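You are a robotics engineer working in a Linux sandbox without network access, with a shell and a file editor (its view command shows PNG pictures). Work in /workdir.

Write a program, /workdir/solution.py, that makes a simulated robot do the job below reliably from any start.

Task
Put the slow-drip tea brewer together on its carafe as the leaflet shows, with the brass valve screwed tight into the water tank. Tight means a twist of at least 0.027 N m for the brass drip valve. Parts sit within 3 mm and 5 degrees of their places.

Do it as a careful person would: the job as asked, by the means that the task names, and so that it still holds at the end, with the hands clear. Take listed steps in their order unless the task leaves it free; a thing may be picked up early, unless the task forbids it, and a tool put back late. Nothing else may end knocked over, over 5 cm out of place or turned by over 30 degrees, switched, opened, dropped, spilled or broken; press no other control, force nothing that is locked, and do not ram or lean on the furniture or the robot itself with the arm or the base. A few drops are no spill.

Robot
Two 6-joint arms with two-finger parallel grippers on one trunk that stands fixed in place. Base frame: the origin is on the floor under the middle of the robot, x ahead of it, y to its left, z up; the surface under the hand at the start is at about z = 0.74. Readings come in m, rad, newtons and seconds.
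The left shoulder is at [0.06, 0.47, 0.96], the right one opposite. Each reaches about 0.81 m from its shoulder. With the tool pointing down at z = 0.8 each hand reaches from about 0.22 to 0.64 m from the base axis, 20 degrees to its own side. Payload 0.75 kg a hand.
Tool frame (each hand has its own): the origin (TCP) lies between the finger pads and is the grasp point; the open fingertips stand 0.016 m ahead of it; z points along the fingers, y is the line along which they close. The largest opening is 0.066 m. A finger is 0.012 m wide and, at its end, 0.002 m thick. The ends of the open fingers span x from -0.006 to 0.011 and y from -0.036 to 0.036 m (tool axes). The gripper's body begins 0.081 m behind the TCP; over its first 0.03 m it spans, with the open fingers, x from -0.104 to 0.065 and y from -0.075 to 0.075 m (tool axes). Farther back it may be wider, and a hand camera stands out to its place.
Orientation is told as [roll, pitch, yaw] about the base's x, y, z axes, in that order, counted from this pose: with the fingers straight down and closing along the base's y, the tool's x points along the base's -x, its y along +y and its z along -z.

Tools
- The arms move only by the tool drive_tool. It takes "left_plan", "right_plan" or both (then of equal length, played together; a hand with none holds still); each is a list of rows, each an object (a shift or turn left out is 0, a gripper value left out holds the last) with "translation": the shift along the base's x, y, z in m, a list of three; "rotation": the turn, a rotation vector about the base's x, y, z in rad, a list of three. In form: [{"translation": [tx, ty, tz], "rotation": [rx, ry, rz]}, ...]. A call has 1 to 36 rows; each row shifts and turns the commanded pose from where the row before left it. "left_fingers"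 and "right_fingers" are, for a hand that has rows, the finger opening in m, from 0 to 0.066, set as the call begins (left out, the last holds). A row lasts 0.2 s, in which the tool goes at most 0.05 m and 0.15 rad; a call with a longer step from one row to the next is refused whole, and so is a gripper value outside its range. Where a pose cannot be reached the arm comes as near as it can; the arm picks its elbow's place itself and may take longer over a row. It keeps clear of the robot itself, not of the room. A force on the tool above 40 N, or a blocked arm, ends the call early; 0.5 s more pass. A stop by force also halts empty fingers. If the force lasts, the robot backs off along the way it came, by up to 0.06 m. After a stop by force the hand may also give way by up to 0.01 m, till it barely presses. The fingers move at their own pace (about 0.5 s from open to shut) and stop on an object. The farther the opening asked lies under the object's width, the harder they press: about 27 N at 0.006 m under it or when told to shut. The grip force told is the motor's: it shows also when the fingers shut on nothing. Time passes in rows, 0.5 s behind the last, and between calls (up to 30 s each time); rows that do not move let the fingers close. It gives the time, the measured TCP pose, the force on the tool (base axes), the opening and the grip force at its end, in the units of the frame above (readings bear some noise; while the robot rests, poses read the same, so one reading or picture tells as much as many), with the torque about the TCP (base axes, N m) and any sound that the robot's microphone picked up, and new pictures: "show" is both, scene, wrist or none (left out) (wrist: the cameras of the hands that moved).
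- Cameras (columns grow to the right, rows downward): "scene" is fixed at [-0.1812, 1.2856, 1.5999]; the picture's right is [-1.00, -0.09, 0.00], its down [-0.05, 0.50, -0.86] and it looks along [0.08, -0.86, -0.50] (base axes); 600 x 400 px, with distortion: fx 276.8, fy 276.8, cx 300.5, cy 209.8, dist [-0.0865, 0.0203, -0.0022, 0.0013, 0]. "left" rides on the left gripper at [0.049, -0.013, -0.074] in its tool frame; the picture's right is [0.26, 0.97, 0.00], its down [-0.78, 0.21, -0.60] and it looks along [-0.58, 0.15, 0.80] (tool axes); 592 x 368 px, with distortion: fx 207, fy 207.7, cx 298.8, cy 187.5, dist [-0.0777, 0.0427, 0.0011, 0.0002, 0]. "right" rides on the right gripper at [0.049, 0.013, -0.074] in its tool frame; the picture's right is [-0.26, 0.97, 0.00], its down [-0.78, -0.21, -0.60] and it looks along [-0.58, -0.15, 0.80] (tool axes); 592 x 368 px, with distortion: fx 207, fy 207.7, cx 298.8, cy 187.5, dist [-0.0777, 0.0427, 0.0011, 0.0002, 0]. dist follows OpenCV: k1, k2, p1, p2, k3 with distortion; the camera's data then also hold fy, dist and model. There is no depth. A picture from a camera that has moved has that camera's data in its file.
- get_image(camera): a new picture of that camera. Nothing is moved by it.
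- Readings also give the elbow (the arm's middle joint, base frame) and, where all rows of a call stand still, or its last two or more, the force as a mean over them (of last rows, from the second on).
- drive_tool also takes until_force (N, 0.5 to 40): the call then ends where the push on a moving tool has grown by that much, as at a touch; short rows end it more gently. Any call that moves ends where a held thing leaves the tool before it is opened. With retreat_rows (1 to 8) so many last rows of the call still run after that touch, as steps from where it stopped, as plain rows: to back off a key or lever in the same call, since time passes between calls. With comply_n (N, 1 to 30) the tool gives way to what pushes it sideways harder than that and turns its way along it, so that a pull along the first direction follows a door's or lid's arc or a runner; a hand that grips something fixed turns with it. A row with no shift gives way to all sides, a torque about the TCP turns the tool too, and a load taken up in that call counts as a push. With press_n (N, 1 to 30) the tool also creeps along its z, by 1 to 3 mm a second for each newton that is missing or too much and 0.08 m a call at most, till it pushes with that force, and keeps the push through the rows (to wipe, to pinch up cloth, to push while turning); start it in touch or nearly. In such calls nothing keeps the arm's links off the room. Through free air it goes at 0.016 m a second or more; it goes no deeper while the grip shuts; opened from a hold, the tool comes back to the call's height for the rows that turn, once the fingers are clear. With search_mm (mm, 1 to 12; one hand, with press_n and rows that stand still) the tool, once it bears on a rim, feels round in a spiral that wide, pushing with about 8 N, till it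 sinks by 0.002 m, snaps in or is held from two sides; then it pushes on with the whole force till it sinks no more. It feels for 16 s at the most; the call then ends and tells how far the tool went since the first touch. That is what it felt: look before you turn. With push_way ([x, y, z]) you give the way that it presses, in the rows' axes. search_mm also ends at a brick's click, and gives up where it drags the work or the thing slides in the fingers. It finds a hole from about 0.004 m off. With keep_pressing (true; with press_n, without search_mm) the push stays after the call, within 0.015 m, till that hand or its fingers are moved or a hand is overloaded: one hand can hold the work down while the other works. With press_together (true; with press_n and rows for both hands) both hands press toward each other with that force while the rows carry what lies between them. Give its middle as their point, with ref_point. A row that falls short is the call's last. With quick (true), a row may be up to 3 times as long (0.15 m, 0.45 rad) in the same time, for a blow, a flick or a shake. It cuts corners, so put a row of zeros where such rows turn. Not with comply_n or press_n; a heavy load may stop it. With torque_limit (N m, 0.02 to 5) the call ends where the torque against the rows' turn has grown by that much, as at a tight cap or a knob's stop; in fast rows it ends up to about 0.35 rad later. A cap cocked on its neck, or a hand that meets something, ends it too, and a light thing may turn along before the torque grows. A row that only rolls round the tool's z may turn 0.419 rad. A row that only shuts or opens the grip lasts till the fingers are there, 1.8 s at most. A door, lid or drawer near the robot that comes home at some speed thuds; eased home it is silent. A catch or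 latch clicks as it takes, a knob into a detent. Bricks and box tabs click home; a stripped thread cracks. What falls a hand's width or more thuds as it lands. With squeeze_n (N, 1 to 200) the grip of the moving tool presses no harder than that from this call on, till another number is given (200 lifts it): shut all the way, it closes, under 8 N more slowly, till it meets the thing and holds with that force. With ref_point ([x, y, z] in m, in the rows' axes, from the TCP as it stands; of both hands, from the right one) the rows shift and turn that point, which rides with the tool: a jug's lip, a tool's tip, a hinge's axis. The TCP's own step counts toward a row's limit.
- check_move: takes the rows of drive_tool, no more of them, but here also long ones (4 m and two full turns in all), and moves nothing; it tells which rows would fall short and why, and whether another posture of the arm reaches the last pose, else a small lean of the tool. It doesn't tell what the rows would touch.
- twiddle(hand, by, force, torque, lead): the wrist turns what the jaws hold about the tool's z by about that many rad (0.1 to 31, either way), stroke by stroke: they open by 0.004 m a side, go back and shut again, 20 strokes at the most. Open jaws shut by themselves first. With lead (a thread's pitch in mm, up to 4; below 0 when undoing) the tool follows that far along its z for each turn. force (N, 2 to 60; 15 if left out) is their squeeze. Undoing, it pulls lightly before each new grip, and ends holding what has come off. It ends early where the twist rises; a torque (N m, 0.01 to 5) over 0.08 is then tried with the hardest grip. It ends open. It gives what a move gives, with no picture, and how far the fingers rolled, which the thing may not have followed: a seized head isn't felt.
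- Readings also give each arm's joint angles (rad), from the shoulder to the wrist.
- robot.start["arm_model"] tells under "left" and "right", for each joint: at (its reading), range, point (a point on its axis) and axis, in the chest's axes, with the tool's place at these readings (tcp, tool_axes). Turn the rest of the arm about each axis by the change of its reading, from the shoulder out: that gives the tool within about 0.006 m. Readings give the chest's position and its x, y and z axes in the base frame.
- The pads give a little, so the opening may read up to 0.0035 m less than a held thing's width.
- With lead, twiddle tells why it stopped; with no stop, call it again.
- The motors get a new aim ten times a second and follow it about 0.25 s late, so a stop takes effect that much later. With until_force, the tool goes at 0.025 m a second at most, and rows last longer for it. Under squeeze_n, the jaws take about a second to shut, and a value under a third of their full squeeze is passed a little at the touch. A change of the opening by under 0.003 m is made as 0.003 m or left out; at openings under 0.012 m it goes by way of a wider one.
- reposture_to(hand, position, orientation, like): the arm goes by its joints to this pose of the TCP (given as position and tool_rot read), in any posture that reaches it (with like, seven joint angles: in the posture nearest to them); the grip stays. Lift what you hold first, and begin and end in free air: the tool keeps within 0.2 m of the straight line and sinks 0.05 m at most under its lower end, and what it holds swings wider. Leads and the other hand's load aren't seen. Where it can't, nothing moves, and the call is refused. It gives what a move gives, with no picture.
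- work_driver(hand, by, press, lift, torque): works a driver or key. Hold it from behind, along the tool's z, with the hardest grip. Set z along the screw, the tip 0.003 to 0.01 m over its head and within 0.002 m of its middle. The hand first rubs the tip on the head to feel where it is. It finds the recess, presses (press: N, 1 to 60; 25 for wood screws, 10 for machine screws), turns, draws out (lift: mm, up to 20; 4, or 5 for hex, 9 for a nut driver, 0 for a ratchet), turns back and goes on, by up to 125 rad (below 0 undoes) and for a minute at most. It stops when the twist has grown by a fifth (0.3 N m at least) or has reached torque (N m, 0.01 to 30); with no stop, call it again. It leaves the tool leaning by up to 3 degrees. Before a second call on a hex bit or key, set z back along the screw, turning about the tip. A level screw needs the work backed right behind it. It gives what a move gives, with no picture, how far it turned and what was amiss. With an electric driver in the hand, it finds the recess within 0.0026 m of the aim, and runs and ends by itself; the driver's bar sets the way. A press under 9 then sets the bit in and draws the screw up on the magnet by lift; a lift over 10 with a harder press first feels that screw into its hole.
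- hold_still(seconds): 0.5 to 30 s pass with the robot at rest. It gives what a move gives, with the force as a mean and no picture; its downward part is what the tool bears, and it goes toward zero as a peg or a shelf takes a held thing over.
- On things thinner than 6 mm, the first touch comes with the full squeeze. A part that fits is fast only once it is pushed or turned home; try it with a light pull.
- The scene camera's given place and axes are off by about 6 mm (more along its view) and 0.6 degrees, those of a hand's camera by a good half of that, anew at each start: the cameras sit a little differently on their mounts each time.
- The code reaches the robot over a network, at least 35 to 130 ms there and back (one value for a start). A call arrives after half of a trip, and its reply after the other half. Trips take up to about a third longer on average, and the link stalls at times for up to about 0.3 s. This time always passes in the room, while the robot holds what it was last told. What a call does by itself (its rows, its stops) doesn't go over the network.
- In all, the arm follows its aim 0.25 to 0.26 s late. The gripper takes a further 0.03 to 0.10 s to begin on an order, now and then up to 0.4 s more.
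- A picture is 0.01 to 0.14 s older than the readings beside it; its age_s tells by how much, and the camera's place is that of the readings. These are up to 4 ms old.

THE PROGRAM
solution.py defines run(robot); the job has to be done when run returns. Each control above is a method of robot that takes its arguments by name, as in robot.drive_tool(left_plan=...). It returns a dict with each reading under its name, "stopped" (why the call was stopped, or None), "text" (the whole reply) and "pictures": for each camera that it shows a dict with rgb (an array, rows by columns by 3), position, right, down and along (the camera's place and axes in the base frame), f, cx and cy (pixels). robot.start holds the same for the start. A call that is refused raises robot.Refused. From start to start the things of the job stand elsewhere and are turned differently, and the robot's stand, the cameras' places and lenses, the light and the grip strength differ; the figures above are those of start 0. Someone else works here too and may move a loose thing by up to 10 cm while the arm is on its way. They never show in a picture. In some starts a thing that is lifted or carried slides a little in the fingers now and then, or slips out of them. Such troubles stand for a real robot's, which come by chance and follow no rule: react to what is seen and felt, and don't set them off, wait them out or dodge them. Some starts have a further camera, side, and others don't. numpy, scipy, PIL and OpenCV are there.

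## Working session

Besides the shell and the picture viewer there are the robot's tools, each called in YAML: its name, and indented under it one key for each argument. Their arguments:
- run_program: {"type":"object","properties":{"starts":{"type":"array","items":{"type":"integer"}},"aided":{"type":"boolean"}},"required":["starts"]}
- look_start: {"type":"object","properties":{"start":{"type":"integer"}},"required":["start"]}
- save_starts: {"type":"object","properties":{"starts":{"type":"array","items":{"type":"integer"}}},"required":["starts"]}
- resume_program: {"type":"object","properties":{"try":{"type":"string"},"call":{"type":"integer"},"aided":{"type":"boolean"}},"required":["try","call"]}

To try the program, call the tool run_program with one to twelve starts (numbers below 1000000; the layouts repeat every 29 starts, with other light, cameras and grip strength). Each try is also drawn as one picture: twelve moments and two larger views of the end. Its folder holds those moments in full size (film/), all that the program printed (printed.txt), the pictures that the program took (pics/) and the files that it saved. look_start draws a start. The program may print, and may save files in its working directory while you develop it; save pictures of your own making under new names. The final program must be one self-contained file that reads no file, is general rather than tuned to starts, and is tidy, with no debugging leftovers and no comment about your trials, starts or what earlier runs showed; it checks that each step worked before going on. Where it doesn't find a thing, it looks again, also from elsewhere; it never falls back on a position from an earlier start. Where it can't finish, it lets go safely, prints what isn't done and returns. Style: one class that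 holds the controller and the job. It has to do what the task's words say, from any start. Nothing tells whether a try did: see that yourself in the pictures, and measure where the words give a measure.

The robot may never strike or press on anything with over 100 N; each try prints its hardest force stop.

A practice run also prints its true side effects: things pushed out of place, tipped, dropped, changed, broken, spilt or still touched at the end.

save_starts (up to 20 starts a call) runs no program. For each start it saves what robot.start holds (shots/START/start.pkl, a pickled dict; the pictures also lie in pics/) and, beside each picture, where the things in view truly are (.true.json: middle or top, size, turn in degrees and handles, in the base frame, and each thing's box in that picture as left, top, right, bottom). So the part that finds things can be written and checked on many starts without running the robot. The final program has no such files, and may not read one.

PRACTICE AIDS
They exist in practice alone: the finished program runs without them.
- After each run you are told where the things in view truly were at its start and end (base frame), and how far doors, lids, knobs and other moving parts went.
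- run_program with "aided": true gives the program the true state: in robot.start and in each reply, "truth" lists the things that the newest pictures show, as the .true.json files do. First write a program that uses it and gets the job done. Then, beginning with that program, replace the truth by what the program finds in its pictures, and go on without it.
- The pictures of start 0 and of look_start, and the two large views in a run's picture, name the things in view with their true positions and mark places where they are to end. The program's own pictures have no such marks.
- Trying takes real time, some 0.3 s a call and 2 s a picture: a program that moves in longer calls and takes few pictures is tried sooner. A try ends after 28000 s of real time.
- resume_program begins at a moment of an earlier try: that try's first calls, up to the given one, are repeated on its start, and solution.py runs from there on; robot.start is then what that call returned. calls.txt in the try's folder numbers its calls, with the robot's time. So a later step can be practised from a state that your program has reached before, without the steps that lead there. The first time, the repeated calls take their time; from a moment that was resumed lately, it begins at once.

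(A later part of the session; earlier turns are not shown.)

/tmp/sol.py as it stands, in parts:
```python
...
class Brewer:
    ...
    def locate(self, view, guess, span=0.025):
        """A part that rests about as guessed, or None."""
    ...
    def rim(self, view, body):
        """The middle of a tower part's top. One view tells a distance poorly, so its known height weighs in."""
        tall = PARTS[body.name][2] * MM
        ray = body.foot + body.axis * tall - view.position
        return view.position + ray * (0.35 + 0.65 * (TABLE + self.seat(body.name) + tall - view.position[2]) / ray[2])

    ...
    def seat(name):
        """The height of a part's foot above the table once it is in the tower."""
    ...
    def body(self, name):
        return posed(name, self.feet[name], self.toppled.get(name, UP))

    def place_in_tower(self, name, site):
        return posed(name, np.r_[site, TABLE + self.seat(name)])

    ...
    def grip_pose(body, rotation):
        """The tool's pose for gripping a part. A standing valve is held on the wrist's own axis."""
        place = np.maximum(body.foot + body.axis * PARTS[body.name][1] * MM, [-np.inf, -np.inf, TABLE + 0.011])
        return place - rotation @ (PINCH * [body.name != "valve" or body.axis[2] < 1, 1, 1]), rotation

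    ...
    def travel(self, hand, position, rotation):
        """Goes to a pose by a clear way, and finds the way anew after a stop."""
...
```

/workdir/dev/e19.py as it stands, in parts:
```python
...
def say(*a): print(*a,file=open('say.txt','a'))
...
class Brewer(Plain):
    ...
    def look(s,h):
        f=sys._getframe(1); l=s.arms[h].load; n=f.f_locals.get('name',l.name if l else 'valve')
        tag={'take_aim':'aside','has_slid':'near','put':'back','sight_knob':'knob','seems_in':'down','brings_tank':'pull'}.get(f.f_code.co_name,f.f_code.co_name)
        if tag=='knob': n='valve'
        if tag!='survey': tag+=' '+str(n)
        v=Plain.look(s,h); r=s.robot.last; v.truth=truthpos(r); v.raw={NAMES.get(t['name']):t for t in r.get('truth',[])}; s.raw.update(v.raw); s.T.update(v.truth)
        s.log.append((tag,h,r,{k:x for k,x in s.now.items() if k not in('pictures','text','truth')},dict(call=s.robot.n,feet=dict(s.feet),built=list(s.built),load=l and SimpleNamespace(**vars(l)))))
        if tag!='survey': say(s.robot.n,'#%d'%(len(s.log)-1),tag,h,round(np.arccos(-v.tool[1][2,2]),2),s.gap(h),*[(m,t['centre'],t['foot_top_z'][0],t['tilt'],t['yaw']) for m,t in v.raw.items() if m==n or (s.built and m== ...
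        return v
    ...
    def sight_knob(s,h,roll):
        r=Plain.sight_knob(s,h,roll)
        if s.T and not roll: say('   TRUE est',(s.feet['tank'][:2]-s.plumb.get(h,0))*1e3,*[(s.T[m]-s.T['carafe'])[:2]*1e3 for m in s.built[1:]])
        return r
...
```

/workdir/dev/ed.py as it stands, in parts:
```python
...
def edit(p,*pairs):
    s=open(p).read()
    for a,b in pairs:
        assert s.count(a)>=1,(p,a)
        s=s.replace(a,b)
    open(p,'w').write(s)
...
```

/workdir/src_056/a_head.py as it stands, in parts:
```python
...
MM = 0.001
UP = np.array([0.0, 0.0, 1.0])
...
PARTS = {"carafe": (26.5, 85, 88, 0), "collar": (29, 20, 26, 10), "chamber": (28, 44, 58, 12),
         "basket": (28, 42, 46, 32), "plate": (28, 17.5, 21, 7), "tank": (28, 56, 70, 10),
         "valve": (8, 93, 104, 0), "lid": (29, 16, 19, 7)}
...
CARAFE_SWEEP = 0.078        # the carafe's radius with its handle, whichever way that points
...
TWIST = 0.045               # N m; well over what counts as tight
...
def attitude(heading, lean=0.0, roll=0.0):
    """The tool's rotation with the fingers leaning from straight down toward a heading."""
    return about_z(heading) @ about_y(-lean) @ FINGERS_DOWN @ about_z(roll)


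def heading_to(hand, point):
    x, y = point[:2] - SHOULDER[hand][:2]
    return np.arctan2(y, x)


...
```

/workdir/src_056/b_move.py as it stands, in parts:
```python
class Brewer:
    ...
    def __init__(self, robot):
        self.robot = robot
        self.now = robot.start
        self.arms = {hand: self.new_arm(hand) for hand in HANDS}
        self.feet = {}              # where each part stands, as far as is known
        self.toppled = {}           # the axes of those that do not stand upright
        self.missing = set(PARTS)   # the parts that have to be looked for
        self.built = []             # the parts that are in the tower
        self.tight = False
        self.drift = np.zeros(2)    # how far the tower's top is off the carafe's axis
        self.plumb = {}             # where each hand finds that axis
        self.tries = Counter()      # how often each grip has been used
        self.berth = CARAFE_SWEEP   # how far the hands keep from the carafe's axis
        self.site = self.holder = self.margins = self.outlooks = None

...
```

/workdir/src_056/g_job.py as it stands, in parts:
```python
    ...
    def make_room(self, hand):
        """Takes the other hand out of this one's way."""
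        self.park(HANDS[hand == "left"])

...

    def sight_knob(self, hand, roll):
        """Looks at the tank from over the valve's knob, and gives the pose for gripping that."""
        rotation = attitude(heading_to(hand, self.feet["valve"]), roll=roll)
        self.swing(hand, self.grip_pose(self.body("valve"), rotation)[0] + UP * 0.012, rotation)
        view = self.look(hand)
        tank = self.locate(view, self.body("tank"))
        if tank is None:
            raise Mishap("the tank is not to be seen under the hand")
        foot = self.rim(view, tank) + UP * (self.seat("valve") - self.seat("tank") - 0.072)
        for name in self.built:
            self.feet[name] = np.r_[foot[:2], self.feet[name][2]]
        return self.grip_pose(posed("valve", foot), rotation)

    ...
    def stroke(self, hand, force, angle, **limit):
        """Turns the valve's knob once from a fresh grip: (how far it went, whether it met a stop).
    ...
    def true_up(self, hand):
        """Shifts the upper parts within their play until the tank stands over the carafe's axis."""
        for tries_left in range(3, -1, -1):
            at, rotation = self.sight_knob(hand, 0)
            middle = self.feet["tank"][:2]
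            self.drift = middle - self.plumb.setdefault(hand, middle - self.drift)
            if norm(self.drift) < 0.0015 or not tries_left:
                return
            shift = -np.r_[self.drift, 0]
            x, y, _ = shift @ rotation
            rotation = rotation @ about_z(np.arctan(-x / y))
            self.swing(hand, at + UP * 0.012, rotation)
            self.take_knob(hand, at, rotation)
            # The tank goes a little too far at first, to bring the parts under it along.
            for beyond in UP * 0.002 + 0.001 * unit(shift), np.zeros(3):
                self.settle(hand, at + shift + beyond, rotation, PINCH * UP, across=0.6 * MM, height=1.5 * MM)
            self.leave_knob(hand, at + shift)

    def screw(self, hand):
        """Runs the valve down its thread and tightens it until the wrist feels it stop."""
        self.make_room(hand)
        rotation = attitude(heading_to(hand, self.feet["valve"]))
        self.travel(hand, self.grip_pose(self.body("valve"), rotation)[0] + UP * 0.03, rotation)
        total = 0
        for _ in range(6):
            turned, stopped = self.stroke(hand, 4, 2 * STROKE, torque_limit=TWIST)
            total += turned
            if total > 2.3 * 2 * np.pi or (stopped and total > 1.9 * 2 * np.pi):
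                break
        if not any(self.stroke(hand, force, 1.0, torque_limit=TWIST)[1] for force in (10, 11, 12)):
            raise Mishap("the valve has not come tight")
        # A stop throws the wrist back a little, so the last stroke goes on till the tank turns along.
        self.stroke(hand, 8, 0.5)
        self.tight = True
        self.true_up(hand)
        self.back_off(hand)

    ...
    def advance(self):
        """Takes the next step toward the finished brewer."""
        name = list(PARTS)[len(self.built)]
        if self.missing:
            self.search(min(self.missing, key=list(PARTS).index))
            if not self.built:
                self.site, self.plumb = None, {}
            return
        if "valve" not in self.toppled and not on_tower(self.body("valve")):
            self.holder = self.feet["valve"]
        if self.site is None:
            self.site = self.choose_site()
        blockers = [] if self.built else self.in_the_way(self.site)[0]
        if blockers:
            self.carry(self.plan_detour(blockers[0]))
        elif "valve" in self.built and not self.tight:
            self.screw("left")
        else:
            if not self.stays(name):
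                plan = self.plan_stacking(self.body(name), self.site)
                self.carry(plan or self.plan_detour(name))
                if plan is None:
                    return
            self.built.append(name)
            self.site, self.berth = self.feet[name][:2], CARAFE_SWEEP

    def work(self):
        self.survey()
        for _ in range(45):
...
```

```bash
cd /workdir; cat src/e_find.py
```

```text
    # ------------------------------------------------------------------ finding

    @staticmethod
    def hues(view):
        """Per pixel: log red / green, log blue / green and log green, less the table's in the same picture."""
        if "hues" not in view.features:
            red, green, blue = cv2.split(np.log(cv2.GaussianBlur(view.rgb.astype(np.float32), (0, 0), 0.8) + 12))
            hues = np.dstack([red - green, blue - green, green])
            greenish = (hues[..., :2].max(2) < 0.01) & (hues[..., :2].sum(2) < -0.12) & (view.free > 0)
            view.features["hues"] = hues - (np.median(hues[greenish], 0) if greenish.any() else 0)
        return view.features["hues"]

    def likeness(self, view, colour):
        """How much each pixel has a colour."""
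        if colour not in view.features:
            mean, spread = np.float32(COLOURS[colour])
            view.features[colour] = np.exp(-0.5 * (((self.hues(view) - mean) / spread) ** 2).sum(2)) * view.free
        return view.features[colour]

    def blobs(self, view, colour, inner, outer, height):
        """The likeliest places where a ring of this colour (mm) lies at this height, with table around it."""
        ground = GROUND + UP * height
        pixels, rays = project(view, ground), ground - view.position
        radii = np.hypot(*np.mgrid[-14:15, -14:15]) * CELL / MM

        def ring(image, low, high):
            kernel = np.float32((radii >= low) & (radii <= high))
            return cv2.filter2D(sample(image, pixels), -1, kernel / kernel.sum())

        same, around = self.likeness(view, colour), ring(view.free, outer + 8, outer + 22) + 0.1
        fitness = ring(same, inner, outer) - ring(same, outer + 8, outer + 22) / around
        fitness *= ring(self.likeness(view, "table"), outer + 10, outer + 26) > 0.25 * around
        fitness *= (norm(rays, axis=-1) < 0.52) & (unit(rays)[..., 2] < -0.38) & (rays @ view.axes[:, 2] > 0.05)
        places = []
        while fitness.max() > 0.15 and len(places) < (2 if colour in ("black", "flowers", "copper") else 4):
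            places.append(ground[np.unravel_index(fitness.argmax(), fitness.shape)])
            fitness[norm(ground - places[-1], axis=-1) < 0.05] = 0
        return places

    def spot(self, view, name, loose):
        """The likely sightings of a part that stands on the table; loose allows for a poorly known camera."""
        *patch, height = PATCHES[name]
        sightings = []
        for place in self.blobs(view, *patch, self.floor(name) + height * MM):
            ray, far = unit(place - view.position), norm(place - view.position)
            side = unit(np.cross(ray, view.axes[:, 1]))
            ways = np.array([side, np.cross(ray, side), ray, *np.eye(3)[:2]])
            depth, tilt = (0.12 * far, 0.05) if loose else (0.02 * far, 0.015)
            found = self.fit(view, posed(name, place - UP * height * MM), ways,
                             [0.01, 0.01, depth, 0, 0], [0.02, 0.02, depth, tilt, tilt])
            if found and name in GLASS:
                middle, rim = (sample(self.hues(view), project(view, circle(found.foot + 0.014 * UP, r)))[:, 0]
                               for r in (0.005, 0.018))
                if (middle.mean() - rim.mean() > 0.05) != (name == "tank"):      # the tank's brass nut
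                    continue
            if found and name == "valve":
                beside = sample(self.likeness(view, "table"), project(view, circle(found.foot + 0.011 * UP, 0.018)))
                if beside.mean() > 0.3:         # no holder under it
                    continue
            if found and found.shown > 0.75 and found.score > LEAST_MATCH[name]:
                found.view = view
                found.top = (found.foot + found.axis * PARTS[name][2] * MM - view.position) @ view.axes
                sightings.append(found)
        return sightings

    def spot_toppled(self, view, name, others):
        """The likely sightings of a part that has toppled, apart from the places of others."""
        *patch, height, along = TOPPLED_PATCHES[name]
        sightings = []
        for place in self.blobs(view, *patch, TABLE + height * MM):
            if self.margin(place[:2]) > 0 and all(norm(place[:2] - foot[:2]) > 0.03 for foot in others):
                fits = []
                for tilt, lift in RESTS[name]:
                    for yaw in np.arange(10) * np.pi / 5:
                        axis = slanted(yaw, tilt)
                        foot = np.r_[(place - axis * along * MM)[:2], TABLE + lift * MM]
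                        fits.append(self.locate(view, posed(name, foot, axis), 0.018))
                fits = [found for found in fits if found and found.shown > 0.75]
                sightings += sorted(fits, key=lambda found: found.score)[-1:]
        return sightings

    def gather(self, views, names, loose=False):
        """Groups what the views show by place, and gives each part the group most like it."""
        sightings, groups = [], []
        for view in views:
            self.place_view(view)
            sightings += [sighting for name in names for sighting in self.spot(view, name, loose)]
            view.features.clear()
        for sighting in sorted(sightings, key=lambda s: -s.score):
            apart = [norm(np.mean([s.foot[:2] for s in group], 0) - sighting.foot[:2]) for group in groups]
            if apart and min(apart) < (0.05 if loose else 0.03):
                groups[np.argmin(apart)].append(sighting)
            else:
                groups.append([sighting])
        own = [[[s for s in group if s.name == name] for group in groups] for name in names]
        ranks = np.array([[sum(s.score / 2 ** i for i, s in enumerate(group)) for group in row] for row in own])
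        return {names[i]: own[i][j] for i, j in zip(*linear_sum_assignment(ranks, maximize=True)) if own[i][j]}

    def calibrate(self, found):
        """Solves for the arms' joint offsets and the camera mounts, so that the sightings agree."""
        tops = np.array([np.r_[self.middle(group)[:2], self.floor(name) + PARTS[name][2] * MM]
                         for name, group in found.items()])
        seen = [(s.view.hand, s.view.q, s.top, i) for i, group in enumerate(found.values()) for s in group]
        seen = {hand: [np.array(column) for column in zip(*[row[1:] for row in seen if row[0] == hand])]
                for hand in HANDS}

        def misses(x):
            places, terms = tops + np.c_[x[24:].reshape(-1, 2), 0 * tops[:, 2]], [x[24:] / 0.05]
            for hand, (offsets, mount) in zip(HANDS, x[:24].reshape(2, 2, 6)):
                terms += [offsets / 0.04, (mount - self.arms[hand].mount_seen) / np.repeat([0.0005, 0.003], 3)]
                if seen[hand]:
                    q, top, which = seen[hand]
                    (position, rotation), (shift, axes) = forward(hand, q + offsets), self.mount(hand, mount)
                    local = (np.einsum("ni,nij->nj", places[which] - position, rotation) - shift) @ axes
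                    far = norm(local, axis=1, keepdims=True)
                    terms += [(np.cross(local, unit(top)) / np.hypot(0.0005, 0.002 * far)).ravel(),
                              (norm(top, axis=1) / far[:, 0] - 1) / 0.03]
            return np.concatenate(terms)

        x = np.concatenate([np.r_[arm.offsets, arm.mount] for arm in self.arms.values()] + [np.zeros(2 * len(tops))])
        x = least_squares(misses, x, loss="soft_l1", x_scale=0.01, max_nfev=30).x
        x = least_squares(misses, x, loss="cauchy", f_scale=2, x_scale=0.01, max_nfev=30).x
        for arm, (offsets, mount) in zip(self.arms.values(), x[:24].reshape(2, 2, 6)):
            arm.offsets, arm.mount = offsets, mount
        for name, top, shift in zip(found, tops, x[24:].reshape(-1, 2)):
            self.feet[name] = np.r_[top[:2] + shift, self.floor(name)]

    @staticmethod
    def middle(sightings):
        return np.median([s.foot for s in sightings], 0)

    @staticmethod
    def floor(name):
        """The height of a loose part's foot; the valve stands in its holder."""
        return TABLE + 0.011 * (name == "valve")

    def survey(self):
        """Looks the table over, which also shows how the arms and their cameras truly sit."""
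        views = []
        for hand in HANDS:
            self.anchor(hand)
        self.swing("right", PARKING["right"], attitude(0))
        for hand in HANDS:
            own = []
            for row in SURVEY:
                self.swing(hand, *self.viewpoint(hand, *row))
                own.append(self.look(hand))
            self.swing(hand, PARKING[hand], attitude(0))
            self.fit_fingers(hand, own)
            views += own
        for loose in (True, False):
            found = self.gather(views, [name for name in PARTS if not (loose and name in GLASS)], loose)
            if not found:
                raise Trouble("none of the parts is to be seen")
            self.calibrate(found)
        self.missing -= set(found)
        self.map_table(views)
        self.map_outlooks(views)

    @staticmethod
    def viewpoint(hand, x, y, z, lean, swerve):
        side = np.sign(SHOULDER[hand][1])
        place = np.array([x, side * y, z])
        return place, attitude(heading_to(hand, place) + side * swerve, lean)

    def map_table(self, views):
        """Finds how far each place on the table is from its edge."""
        ground, shown, green = GROUND + UP * TABLE, 0, 0
        for view in views:
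            self.place_view(view)
            pixels, rays = project(view, ground), ground - view.position
            close = (norm(rays, axis=-1) < 0.6) & (rays @ view.axes[:, 2] > 0.05)
            close &= sample(view.rgb[..., 1], pixels) < 250         # burnt-out pixels have no colour
            shown += close * sample(view.free, pixels)
            green += close * (sample(self.likeness(view, "table"), pixels) > 0.15)
        _, labels, sizes, _ = cv2.connectedComponentsWithStats(np.uint8(green > 0.6 * shown + 0.5), connectivity=4)
        areas = sizes[1:, cv2.CC_STAT_AREA]
        top = np.uint8(np.isin(labels, 1 + np.flatnonzero(areas > 0.2 * areas.max())))
        cv2.fillConvexPoly(top, cv2.convexHull(cv2.findNonZero(top)), 1)
        self.margins = CELL * cv2.distanceTransform(top, cv2.DIST_L2, 5)

    def margin(self, places):
        return sample(self.margins, ((places - GROUND[0, 0, :2]) / CELL)[..., ::-1])

    def map_outlooks(self, views):
        """Lists further poses to look from, and the places that each would show well."""
        places = GROUND[::5, ::5][self.margins[::5, ::5] > 0] + UP * (TABLE + 0.03)
        self.outlooks = SimpleNamespace(places=places, hands=[], joints=[], shown=[])
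        for view in views[0], views[-1]:
            camera, (shift, axes) = SimpleNamespace(**vars(view)), self.mount(view.hand)
            elbow_room = cv2.distanceTransform(np.uint8(view.free), cv2.DIST_L2, 5) / view.focal[0]
            for row in lattice([0.3, 0.38, 0.46, 0.54], np.arange(-0.1, 0.51, 0.1), [0.97, 1.09],
                               [-0.3, -0.1, 0.15, 0.4], [-1, -0.5, 0, 0.5, 1]):
                position, rotation = self.viewpoint(view.hand, *row)
                q = inverse(view.hand, position, rotation)
                if self.slack(q) > 0.1:
                    camera.position, camera.axes = position + rotation @ shift, rotation @ axes
                    rays = places - camera.position
                    whole = sample(elbow_room, project(camera, places)) * (rays @ camera.axes[:, 2]) > 0.055
                    self.outlooks.shown.append(whole & (norm(rays, axis=1) < 0.46) & (unit(rays)[:, 2] < -0.5))
                    self.outlooks.hands.append(view.hand)
                    self.outlooks.joints.append(q)

    def sight(self, view, name):
        """The sightings of a missing part, upright or toppled, away from the other parts."""
        others = [foot for other, foot in self.feet.items() if other not in self.missing]
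        sightings = [new for new in self.spot(view, name, False)
                     if all(norm(new.foot[:2] - foot[:2]) > 0.035 for foot in others)]
        if name in RESTS:
            others += [new.foot for other in (name, *GLASS) for new in self.spot(view, other, False)]
            sightings += self.spot_toppled(view, name, others)
        if self.built and name in self.feet and norm(self.feet[name][:2] - self.site) < 0.02:
            sightings += filter(None, [self.locate(view, self.place_in_tower(name, self.site), 0.012)])
        return sorted(sightings, key=lambda new: -new.score)

    def note(self, found):
        """Keeps in mind where and how a part rests."""
        name = found.name
        if found.axis[2] < 0.85:
            self.feet[name], self.toppled[name] = found.foot, found.axis
        else:
            self.feet[name] = np.r_[found.foot[:2], TABLE + self.seat(name) if on_tower(found) else self.floor(name)]
            self.toppled.pop(name, None)

    def search(self, name):
        """Looks for a part, first where it last was, until two views agree on its place."""
        outlooks, sightings, tried = self.outlooks, [], []
        places, shown = outlooks.places[:, :2], np.array(outlooks.shown)
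        chance = np.ones(len(places))
        if name in self.feet:
            chance = np.exp(-norm(places - self.feet[name][:2], axis=1) / 0.05)
        cylinders = self.obstacles(self.feet)
        for _ in range(20):
            for i in np.argsort(-(shown @ chance)):
                hand, q = outlooks.hands[i], outlooks.joints[i]
                if all(abs(q - old).max() > 0.25 for old in tried) and self.clearance(hand, q, cylinders) > 0.03:
                    break
            tried.append(q)
            self.make_room(hand)
            self.travel(hand, *forward(hand, q))
            chance[shown[i]] *= 0.2
            for new in self.sight(self.look(hand), name):
                if any(norm(new.foot - old.foot) < 0.015 and new.axis @ old.axis > 0.96 for old in sightings):
                    self.note(new)
                    self.missing.remove(name)
                    return
                sightings.append(new)
                chance[norm(places - new.foot[:2], axis=1) < 0.03] += chance.sum() / 3
        raise Trouble(f"the {name} is nowhere to be seen on the table")
```

```bash
cd /workdir; python - <<'E'
import sys; sys.path.insert(0,'dev')
from ed import edit
edit('src/g_job.py',
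('''    def sight_knob(self, hand, roll):
''','''    def sight_axis(self, hand):
        """Looks at the bare carafe as the hand will later look at the tank, so that their errors cancel."""
        self.make_room(hand)
        knob = self.place_in_tower("valve", self.site)
        at, rotation = self.grip_pose(knob, attitude(heading_to(hand, knob.foot)))
        lower = self.seat("tank") + (PARTS["tank"][2] - PARTS["carafe"][2]) * MM
        self.travel(hand, at + UP * (0.012 - lower), rotation)
        view = self.look(hand)
        carafe = self.locate(view, self.body("carafe"))
        if carafe:
            self.plumb["above"] = self.rim(view, carafe)[:2]

    def sight_knob(self, hand, roll):
'''),
('''        for tries_left in range(3, -1, -1):
            at, rotation = self.sight_knob(hand, 0)
            middle = self.feet["tank"][:2]
            self.drift = middle - self.plumb.setdefault(hand, middle - self.drift)
            if norm(self.drift) < 0.0015 or not tries_left:
''','''        for tries_left in range(4, -1, -1):
            at, rotation = self.sight_knob(hand, 0)
            middle = self.feet["tank"][:2]
            self.drift = middle - self.plumb.setdefault("above", self.plumb.get(hand, middle - self.drift))
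            if norm(self.drift) < 0.0013 or not tries_left:
'''),
('''        if not any(self.stroke(hand, force, 1.0, torque_limit=TWIST)[1] for force in (10, 11, 12)):
''','''        if not (stopped or any(self.stroke(hand, force, 1.0, torque_limit=TWIST)[1] for force in (8, 5, 11))):
'''),
("self.stroke(hand, 8, 0.5)","self.stroke(hand, 7, 0.7)"),
('''            self.site, self.berth = self.feet[name][:2], CARAFE_SWEEP
''','''            self.site, self.berth = self.feet[name][:2], CARAFE_SWEEP
            if name == "carafe":
                self.sight_axis("left")
'''))
edit('src/a_head.py',("# where each hand finds that axis","# where each hand finds that axis, and a look from above"))
edit('dev/e19.py',
("say('   TRUE est',(s.feet['tank'][:2]-s.plumb.get(h,0))*1e3,","say('   TRUE est',(s.feet['tank'][:2]-s.plumb.get('above',0))*1e3,(s.feet['tank'][:2]-s.plumb.get(h,0))*1e3,"),
("        if tag=='knob': n='valve'\n","        if tag=='knob': n='valve'\n        if tag=='sight_axis': n='carafe'\n"))
E
./mk.sh dev/e19.py
```

```text
1624 solution.py
Traceback (most recent call last):
  File "<stdin>", line 39, in <module>
  File "/workdir/dev/ed.py", line 6, in edit
    assert s.count(a)>=1,(p,a)
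           ^^^^^^^^^^^^^
AssertionError: ('src/a_head.py', '# where each hand finds that axis')
```

run_program:
  starts: [2015,28,166,168,169,170,171,172,173,174,175,176]
  aided: true

```text
start 2015: the program ran to its end; ended at 728 s after 497 calls; force stops 0; side effects: none; picture: runs/058_start2015/film.png
truly, at the start (base frame, m): glass carafe middle [0.321, 0.002, 0.784], turned -165.0 degrees; black collar middle [0.42, -0.124, 0.753], turned -37.0 degrees; short glass chamber middle [0.31, -0.348, 0.769], turned 34.0 degrees; steel flower basket middle [0.465, 0.367, 0.763], turned -145.0 degrees; copper shower plate middle [0.566, -0.098, 0.75], turned -88.0 degrees; blue-striped water tank middle [0.46, -0.312, 0.775], turned 95.0 degrees; bamboo lid middle [0.45, 0.238, 0.749], turned 166.0 degrees; brass drip valve middle [0.321, 0.173, 0.803], turned -87.0 degrees; bamboo valve holder middle [0.321, 0.173, 0.751], turned -87.0 degrees; leaflet middle [0.775, 0.061, 0.873], turned -83.0 degrees
truly, at the end (base frame, m): glass carafe middle [0.43, 0.226, 0.784], turned -136.0 degrees; black collar middle [0.441, 0.238, 0.831], turned 19.0 degrees; short glass chamber middle [0.44, 0.238, 0.861], turned 93.0 degrees; steel flower basket middle [0.441, 0.238, 0.881], turned 106.0 degrees; copper shower plate middle [0.44, 0.238, 0.907], turned -61.0 degrees; blue-striped water tank middle [0.441, 0.239, 0.943], turned -16.0 degrees; bamboo lid middle [0.442, 0.239, 0.98], turned 150.0 degrees; brass drip valve middle [0.441, 0.239, 0.963], turned -146.0 degrees
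The brewer is put together and its valve is tight.
aims 13 off [-1.  1.] [-2.  1.] [-1.  1.] [-2.  1.] [-1.  2.] [-1.  2.] [0. 2.]

start 28: the program ran to its end; ended at 572 s after 361 calls; force stops 0; side effects: none; picture: runs/058_start28/film.png
truly, at the start (base frame, m): glass carafe middle [0.585, -0.141, 0.784], turned 61.0 degrees; black collar middle [0.421, -0.009, 0.753], turned 159.0 degrees; short glass chamber middle [0.315, -0.136, 0.769], turned 115.0 degrees; steel flower basket middle [0.569, 0.322, 0.763], turned 44.0 degrees; copper shower plate middle [0.417, -0.118, 0.75], turned 94.0 degrees; blue-striped water tank middle [0.478, -0.267, 0.775], turned 92.0 degrees; bamboo lid middle [0.565, 0.114, 0.749], turned 0.0 degrees; brass drip valve middle [0.468, 0.282, 0.803], turned -126.0 degrees; bamboo valve holder middle [0.468, 0.282, 0.751], turned -126.0 degrees
truly, at the end (base frame, m): glass carafe middle [0.317, 0.132, 0.784], turned 96.0 degrees; black collar middle [0.32, 0.115, 0.831], turned 158.0 degrees; short glass chamber middle [0.321, 0.115, 0.861], turned 130.0 degrees; steel flower basket middle [0.321, 0.115, 0.881], turned -6.0 degrees; copper shower plate middle [0.321, 0.115, 0.907], turned 106.0 degrees; blue-striped water tank middle [0.32, 0.115, 0.943], turned 123.0 degrees; bamboo lid middle [0.321, 0.115, 0.98], turned -19.0 degrees; brass drip valve middle [0.32, 0.115, 0.963], turned 159.0 degrees
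  call 201 drive_tool ['in row 5 (right hand): the held thing left the tool;']
the tank has slipped out of the fingers; trying again
The brewer is put together and its valve is tight.
aims 8 off [ 1. -1.] [ 2. -1.] [ 2. -1.] [ 2. -1.] [ 1. -1.] [ 1. -1.] [ 2. -1.]

start 166: the program ran to its end; ended at 607 s after 392 calls; force stops 0; side effects: none; picture: runs/058_start166/film.png
truly, at the start (base frame, m): glass carafe middle [0.476, -0.009, 0.784], turned 67.0 degrees; black collar middle [0.343, -0.112, 0.753], turned -3.0 degrees; short glass chamber middle [0.329, -0.005, 0.769], turned -79.0 degrees; steel flower basket middle [0.394, 0.409, 0.763], turned -67.0 degrees; copper shower plate middle [0.439, -0.219, 0.75], turned -21.0 degrees; blue-striped water tank middle [0.331, -0.293, 0.775], turned -178.0 degrees; bamboo lid middle [0.369, 0.2, 0.749], turned -105.0 degrees; brass drip valve middle [0.457, 0.223, 0.803], turned -57.0 degrees; bamboo valve holder middle [0.457, 0.223, 0.751], turned -57.0 degrees; leaflet middle [0.751, 0.045, 0.873], turned -74.0 degrees
truly, at the end (base frame, m): glass carafe middle [0.327, 0.077, 0.784], turned 83.0 degrees; black collar middle [0.326, 0.06, 0.831], turned 8.0 degrees; short glass chamber middle [0.325, 0.06, 0.861], turned -167.0 degrees; steel flower basket middle [0.324, 0.06, 0.881], turned -122.0 degrees; copper shower plate middle [0.324, 0.06, 0.907], turned 1.0 degrees; blue-striped water tank middle [0.323, 0.06, 0.943], turned 174.0 degrees; bamboo lid middle [0.323, 0.061, 0.98], turned -103.0 degrees; brass drip valve middle [0.323, 0.06, 0.963], turned -120.0 degrees
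The brewer is put together and its valve is tight.
aims 9 off [ 1. -1.] [ 0. -1.] [-1. -1.] [-1. -1.] [-2. -1.] [-2. -1.] [-2.  0.]

start 168: the program ran to its end; ended at 458 s after 298 calls; force stops 0; side effects: none; picture: runs/058_start168/film.png
truly, at the start (base frame, m): glass carafe middle [0.466, 0.179, 0.784], turned -61.0 degrees; black collar middle [0.367, 0.469, 0.753], turned -71.0 degrees; short glass chamber middle [0.303, 0.014, 0.769], turned 20.0 degrees; steel flower basket middle [0.394, 0.361, 0.763], turned 150.0 degrees; copper shower plate middle [0.5, -0.041, 0.75], turned -107.0 degrees; blue-striped water tank middle [0.594, 0.041, 0.775], turned 74.0 degrees; bamboo lid middle [0.577, 0.343, 0.749], turned -83.0 degrees; brass drip valve middle [0.348, 0.256, 0.803], turned -103.0 degrees; bamboo valve holder middle [0.348, 0.256, 0.751], turned -103.0 degrees
truly, at the end (base frame, m): glass carafe middle [0.466, 0.179, 0.784], turned -61.0 degrees; black collar middle [0.458, 0.193, 0.831], turned -70.0 degrees; short glass chamber middle [0.458, 0.193, 0.861], turned 47.0 degrees; steel flower basket middle [0.458, 0.193, 0.881], turned 134.0 degrees; copper shower plate middle [0.459, 0.193, 0.907], turned -91.0 degrees; blue-striped water tank middle [0.459, 0.193, 0.943], turned 45.0 degrees; bamboo lid middle [0.458, 0.193, 0.98], turned -96.0 degrees; brass drip valve middle [0.459, 0.193, 0.963], turned -98.0 degrees; bamboo valve holder middle [0.348, 0.256, 0.751], turned -103.0 degrees
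The brewer is put together and its valve is tight.
aims 7 off [-0. -0.] [-0. -0.] [-0. -0.] [ 1. -0.] [ 1. -0.] [ 1. -0.] [-0. -0.]

start 169: the program ran to its end; ended at 725 s after 501 calls; force stops 0; side effects: none; picture: runs/058_start169/film.png
truly, at the start (base frame, m): glass carafe middle [0.418, -0.345, 0.784], turned 11.0 degrees; black collar middle [0.323, -0.146, 0.753], turned 129.0 degrees; short glass chamber middle [0.479, 0.014, 0.769], turned -159.0 degrees; steel flower basket middle [0.317, 0.026, 0.763], turned -34.0 degrees; copper shower plate middle [0.547, -0.35, 0.75], turned -58.0 degrees; blue-striped water tank middle [0.417, -0.129, 0.775], turned -15.0 degrees; bamboo lid middle [0.467, 0.309, 0.749], turned 9.0 degrees; brass drip valve middle [0.333, 0.158, 0.803], turned -112.0 degrees; bamboo valve holder middle [0.333, 0.158, 0.751], turned -112.0 degrees
truly, at the end (base frame, m): glass carafe middle [0.459, 0.264, 0.784], turned 14.0 degrees; black collar middle [0.442, 0.259, 0.831], turned 158.0 degrees; short glass chamber middle [0.443, 0.26, 0.861], turned -138.0 degrees; steel flower basket middle [0.443, 0.26, 0.881], turned -2.0 degrees; copper shower plate middle [0.443, 0.26, 0.907], turned -15.0 degrees; blue-striped water tank middle [0.442, 0.26, 0.943], turned -134.0 degrees; bamboo lid middle [0.442, 0.26, 0.98], turned -3.0 degrees; brass drip valve middle [0.442, 0.26, 0.963], turned 124.0 degrees; pink-capped rose tube middle [0.184, 0.831, 0.798], turned 20.0 degrees
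  call 233 drive_tool ['in row 5 (right hand): the held thing left the tool;']
the plate has slipped out of the fingers; trying again
  call 252 drive_tool ['in row 10 (right hand): the held thing left the tool']
The brewer is put together and its valve is tight.
aims 11 off [-1. -1.] [ 0. -0.] [ 0. -0.] [ 0. -0.] [-1. -0.] [-1. -0.] [-1. -0.]

start 170: the program ran to its end; ended at 775 s after 485 calls; force stops 0; side effects: none; picture: runs/058_start170/film.png
truly, at the start (base frame, m): glass carafe middle [0.567, 0.05, 0.784], turned 145.0 degrees; black collar middle [0.359, 0.016, 0.753], turned 169.0 degrees; short glass chamber middle [0.368, 0.179, 0.769], turned -160.0 degrees; steel flower basket middle [0.533, 0.267, 0.763], turned -24.0 degrees; copper shower plate middle [0.439, -0.178, 0.75], turned 37.0 degrees; blue-striped water tank middle [0.669, -0.116, 0.775], turned 40.0 degrees; bamboo lid middle [0.645, 0.426, 0.749], turned -38.0 degrees; brass drip valve middle [0.562, 0.41, 0.803], turned -90.0 degrees; bamboo valve holder middle [0.562, 0.41, 0.751], turned -90.0 degrees
truly, at the end (base frame, m): glass carafe middle [0.347, 0.158, 0.784], turned 164.0 degrees; black collar middle [0.364, 0.153, 0.831], turned -168.0 degrees; short glass chamber middle [0.364, 0.153, 0.861], turned 53.0 degrees; steel flower basket middle [0.364, 0.154, 0.881], turned -46.0 degrees; copper shower plate middle [0.364, 0.154, 0.907], turned 57.0 degrees; blue-striped water tank middle [0.363, 0.154, 0.943], turned 36.0 degrees; bamboo lid middle [0.363, 0.154, 0.98], turned 57.0 degrees; brass drip valve middle [0.363, 0.154, 0.963], turned -160.0 degrees; bamboo valve holder middle [0.561, 0.411, 0.751], turned -90.0 degrees
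  call 99 drive_tool ['in row 5 (right hand): the held thing left the tool;']
the carafe has slipped out of the fingers; trying again
  call 172 drive_tool ['in row 5 (left hand): the held thing left the tool; ']
the chamber has slipped out of the fingers; trying again
The brewer is put together and its valve is tight.
aims 12 off [ 1. -0.] [ 1. -0.] [1. 1.] [1. 1.] [0. 1.] [0. 1.] [0. 1.]

start 171: the program ran to its end; ended at 583 s after 378 calls; force stops 0; side effects: none; picture: runs/058_start171/film.png
truly, at the start (base frame, m): glass carafe middle [0.454, -0.026, 0.784], turned 35.0 degrees; black collar middle [0.542, 0.176, 0.753], turned 161.0 degrees; short glass chamber middle [0.325, -0.332, 0.769], turned -94.0 degrees; steel flower basket middle [0.454, -0.144, 0.763], turned -7.0 degrees; copper shower plate middle [0.607, -0.192, 0.75], turned 67.0 degrees; blue-striped water tank middle [0.357, -0.178, 0.775], turned 45.0 degrees; bamboo lid middle [0.631, 0.312, 0.749], turned 22.0 degrees; brass drip valve middle [0.337, 0.222, 0.803], turned -93.0 degrees; bamboo valve holder middle [0.337, 0.222, 0.751], turned -93.0 degrees
truly, at the end (base frame, m): glass carafe middle [0.333, 0.071, 0.784], turned 51.0 degrees; black collar middle [0.323, 0.058, 0.831], turned 135.0 degrees; short glass chamber middle [0.322, 0.058, 0.861], turned -17.0 degrees; steel flower basket middle [0.322, 0.058, 0.881], turned 15.0 degrees; copper shower plate middle [0.322, 0.058, 0.907], turned 108.0 degrees; blue-striped water tank middle [0.323, 0.058, 0.943], turned -92.0 degrees; bamboo lid middle [0.324, 0.058, 0.98], turned -20.0 degrees; brass drip valve middle [0.323, 0.058, 0.963], turned 93.0 degrees
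  call 76 drive_tool ['in row 1 (right hand): the held thing left the tool;']
the carafe has slipped out of the fingers; trying again
The brewer is put together and its valve is tight.
aims 8 off [ 0. -0.] [-1. -0.] [-1. -0.] [-1. -0.] [ 0. -0.] [ 0. -0.] [ 1. -0.]

start 172: the program ran to its end; ended at 594 s after 380 calls; force stops 0; side effects: none; picture: runs/058_start172/film.png
truly, at the start (base frame, m): glass carafe middle [0.596, -0.085, 0.784], turned 98.0 degrees; black collar middle [0.407, 0.216, 0.753], turned 92.0 degrees; short glass chamber middle [0.352, 0.118, 0.769], turned -18.0 degrees; steel flower basket middle [0.705, 0.26, 0.763], turned -55.0 degrees; copper shower plate middle [0.527, 0.139, 0.75], turned 41.0 degrees; blue-striped water tank middle [0.423, -0.281, 0.775], turned 42.0 degrees; bamboo lid middle [0.527, 0.253, 0.749], turned -73.0 degrees; brass drip valve middle [0.512, 0.4, 0.803], turned -81.0 degrees
truly, at the end (base frame, m): glass carafe middle [0.35, 0.107, 0.784], turned 125.0 degrees; black collar middle [0.36, 0.092, 0.831], turned -32.0 degrees; short glass chamber middle [0.36, 0.092, 0.861], turned -18.0 degrees; steel flower basket middle [0.36, 0.093, 0.881], turned -90.0 degrees; copper shower plate middle [0.36, 0.094, 0.907], turned -31.0 degrees; blue-striped water tank middle [0.36, 0.094, 0.943], turned -8.0 degrees; bamboo lid middle [0.359, 0.094, 0.98], turned -100.0 degrees; brass drip valve middle [0.36, 0.094, 0.963], turned -167.0 degrees; bamboo valve holder middle [0.51, 0.399, 0.751], turned -81.0 degrees
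  call 250 drive_tool ['in row 5 (left hand): the held thing left the tool; ']
the valve has slipped out of the fingers; trying again
The brewer is put together and its valve is tight.
aims 9 off [ 1. -1.] [ 1. -1.] [ 1. -0.] [1. 1.] [1. 1.] [1. 1.] [-0.  1.]

start 173: the program ran to its end; ended at 529 s after 348 calls; force stops 0; side effects: none; picture: runs/058_start173/film.png
truly, at the start (base frame, m): glass carafe middle [0.585, -0.141, 0.784], turned 61.0 degrees; black collar middle [0.421, -0.009, 0.753], turned 159.0 degrees; short glass chamber middle [0.315, -0.136, 0.769], turned 115.0 degrees; steel flower basket middle [0.569, 0.322, 0.763], turned 44.0 degrees; copper shower plate middle [0.417, -0.118, 0.75], turned 94.0 degrees; blue-striped water tank middle [0.478, -0.267, 0.775], turned 92.0 degrees; bamboo lid middle [0.565, 0.114, 0.749], turned 0.0 degrees; brass drip valve middle [0.468, 0.282, 0.803], turned -126.0 degrees; bamboo valve holder middle [0.468, 0.282, 0.751], turned -126.0 degrees
truly, at the end (base frame, m): glass carafe middle [0.317, 0.132, 0.784], turned 96.0 degrees; black collar middle [0.32, 0.115, 0.831], turned 156.0 degrees; short glass chamber middle [0.32, 0.116, 0.861], turned 124.0 degrees; steel flower basket middle [0.32, 0.116, 0.881], turned 1.0 degrees; copper shower plate middle [0.32, 0.117, 0.907], turned 110.0 degrees; blue-striped water tank middle [0.321, 0.117, 0.943], turned 123.0 degrees; bamboo lid middle [0.321, 0.118, 0.98], turned -19.0 degrees; brass drip valve middle [0.321, 0.117, 0.963], turned 160.0 degrees
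The brewer is put together and its valve is tight.
aims 8 off [ 1. -1.] [1. 0.] [1. 0.] [1. 1.] [2. 1.] [2. 1.] [2. 2.]

start 174: the program ran to its end; ended at 520 s after 352 calls; force stops 0; side effects: none; picture: runs/058_start174/film.png
truly, at the start (base frame, m): glass carafe middle [0.555, 0.169, 0.784], turned -106.0 degrees; black collar middle [0.411, 0.217, 0.753], turned -151.0 degrees; short glass chamber middle [0.583, 0.038, 0.769], turned 36.0 degrees; steel flower basket middle [0.52, 0.415, 0.763], turned -77.0 degrees; copper shower plate middle [0.292, -0.128, 0.75], turned -135.0 degrees; blue-striped water tank middle [0.343, -0.025, 0.775], turned 90.0 degrees; bamboo lid middle [0.289, 0.131, 0.749], turned -120.0 degrees; brass drip valve middle [0.314, 0.324, 0.803], turned -59.0 degrees; bamboo valve holder middle [0.314, 0.324, 0.751], turned -59.0 degrees
truly, at the end (base frame, m): glass carafe middle [0.291, 0.087, 0.784], turned -133.0 degrees; black collar middle [0.303, 0.099, 0.831], turned -83.0 degrees; short glass chamber middle [0.303, 0.099, 0.861], turned 21.0 degrees; steel flower basket middle [0.303, 0.098, 0.881], turned -129.0 degrees; copper shower plate middle [0.302, 0.099, 0.907], turned -115.0 degrees; blue-striped water tank middle [0.302, 0.098, 0.943], turned 54.0 degrees; bamboo lid middle [0.302, 0.098, 0.98], turned 114.0 degrees; brass drip valve middle [0.302, 0.098, 0.963], turned -120.0 degrees; bamboo valve holder middle [0.314, 0.324, 0.751], turned -59.0 degrees
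The brewer is put together and its valve is tight.
aims 9 off [ 1. -0.] [ 1. -0.] [ 1. -1.] [-0. -0.] [-0. -1.] [-0. -1.] [-0. -1.]

start 175: the program ran to its end; ended at 572 s after 400 calls; force stops 0; side effects: none; picture: runs/058_start175/film.png
truly, at the start (base frame, m): glass carafe middle [0.467, 0.003, 0.784], turned -154.0 degrees; black collar middle [0.329, 0.117, 0.753], turned 15.0 degrees; short glass chamber middle [0.554, -0.357, 0.769], turned -103.0 degrees; steel flower basket middle [0.326, -0.142, 0.763], turned 138.0 degrees; copper shower plate middle [0.458, -0.24, 0.75], turned 141.0 degrees; blue-striped water tank middle [0.587, -0.19, 0.775], turned 87.0 degrees; bamboo lid middle [0.547, 0.181, 0.749], turned -65.0 degrees; brass drip valve middle [0.387, 0.248, 0.803], turned -110.0 degrees; bamboo valve holder middle [0.387, 0.248, 0.751], turned -110.0 degrees; leaflet middle [0.768, 0.006, 0.873], turned -92.0 degrees
truly, at the end (base frame, m): glass carafe middle [0.311, 0.047, 0.784], turned -133.0 degrees; black collar middle [0.323, 0.059, 0.831], turned -59.0 degrees; short glass chamber middle [0.324, 0.059, 0.861], turned -53.0 degrees; steel flower basket middle [0.324, 0.06, 0.881], turned 149.0 degrees; copper shower plate middle [0.324, 0.06, 0.907], turned 175.0 degrees; blue-striped water tank middle [0.324, 0.06, 0.943], turned 74.0 degrees; bamboo lid middle [0.324, 0.059, 0.98], turned -91.0 degrees; brass drip valve middle [0.324, 0.06, 0.963], turned -179.0 degrees; pink-capped rose tube middle [0.184, 0.831, 0.798], turned 20.0 degrees
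  call 101 drive_tool ['in row 7 (left hand): the held thing left the tool; ']
the carafe has slipped out of the fingers; trying again
  call 364 drive_tool ['in row 4 (left hand): the held thing left the tool; ']
the lid has slipped out of the fingers; trying again
The brewer is put together and its valve is tight.
aims 9 off [ 1. -0.] [ 2. -0.] [2. 1.] [2. 1.] [2. 1.] [2. 1.] [ 2. -0.]

start 176: the program ran to its end; ended at 618 s after 407 calls; force stops 0; side effects: none; picture: runs/058_start176/film.png
truly, at the start (base frame, m): glass carafe middle [0.451, -0.157, 0.784], turned 41.0 degrees; black collar middle [0.485, 0.119, 0.753], turned -68.0 degrees; short glass chamber middle [0.401, -0.029, 0.769], turned -32.0 degrees; steel flower basket middle [0.605, 0.124, 0.763], turned -62.0 degrees; copper shower plate middle [0.407, -0.286, 0.75], turned 55.0 degrees; blue-striped water tank middle [0.664, -0.267, 0.775], turned 92.0 degrees; bamboo lid middle [0.548, 0.343, 0.749], turned 4.0 degrees; brass drip valve middle [0.559, 0.24, 0.803], turned -97.0 degrees; bamboo valve holder middle [0.559, 0.24, 0.751], turned -97.0 degrees
truly, at the end (base frame, m): glass carafe middle [0.373, 0.102, 0.784], turned 56.0 degrees; black collar middle [0.365, 0.088, 0.831], turned -135.0 degrees; short glass chamber middle [0.365, 0.088, 0.861], turned -59.0 degrees; steel flower basket middle [0.364, 0.088, 0.881], turned -85.0 degrees; copper shower plate middle [0.364, 0.088, 0.907], turned 125.0 degrees; blue-striped water tank middle [0.364, 0.088, 0.943], turned -61.0 degrees; bamboo lid middle [0.364, 0.088, 0.98], turned -7.0 degrees; brass drip valve middle [0.364, 0.088, 0.963], turned 41.0 degrees; pink-capped rose tube middle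 [0.234, 0.831, 0.798], turned 20.0 degrees; blue-capped pea flower tube middle [0.178, 0.831, 0.798], turned -25.0 degrees
the carafe is not where it was set down; trying again
The brewer is put together and its valve is tight.
aims 13 off [ 1. -0.] [ 1. -0.] [ 0. -0.] [ 0. -0.] [ 0. -0.] [ 0. -0.] [ 0. -0.]
```

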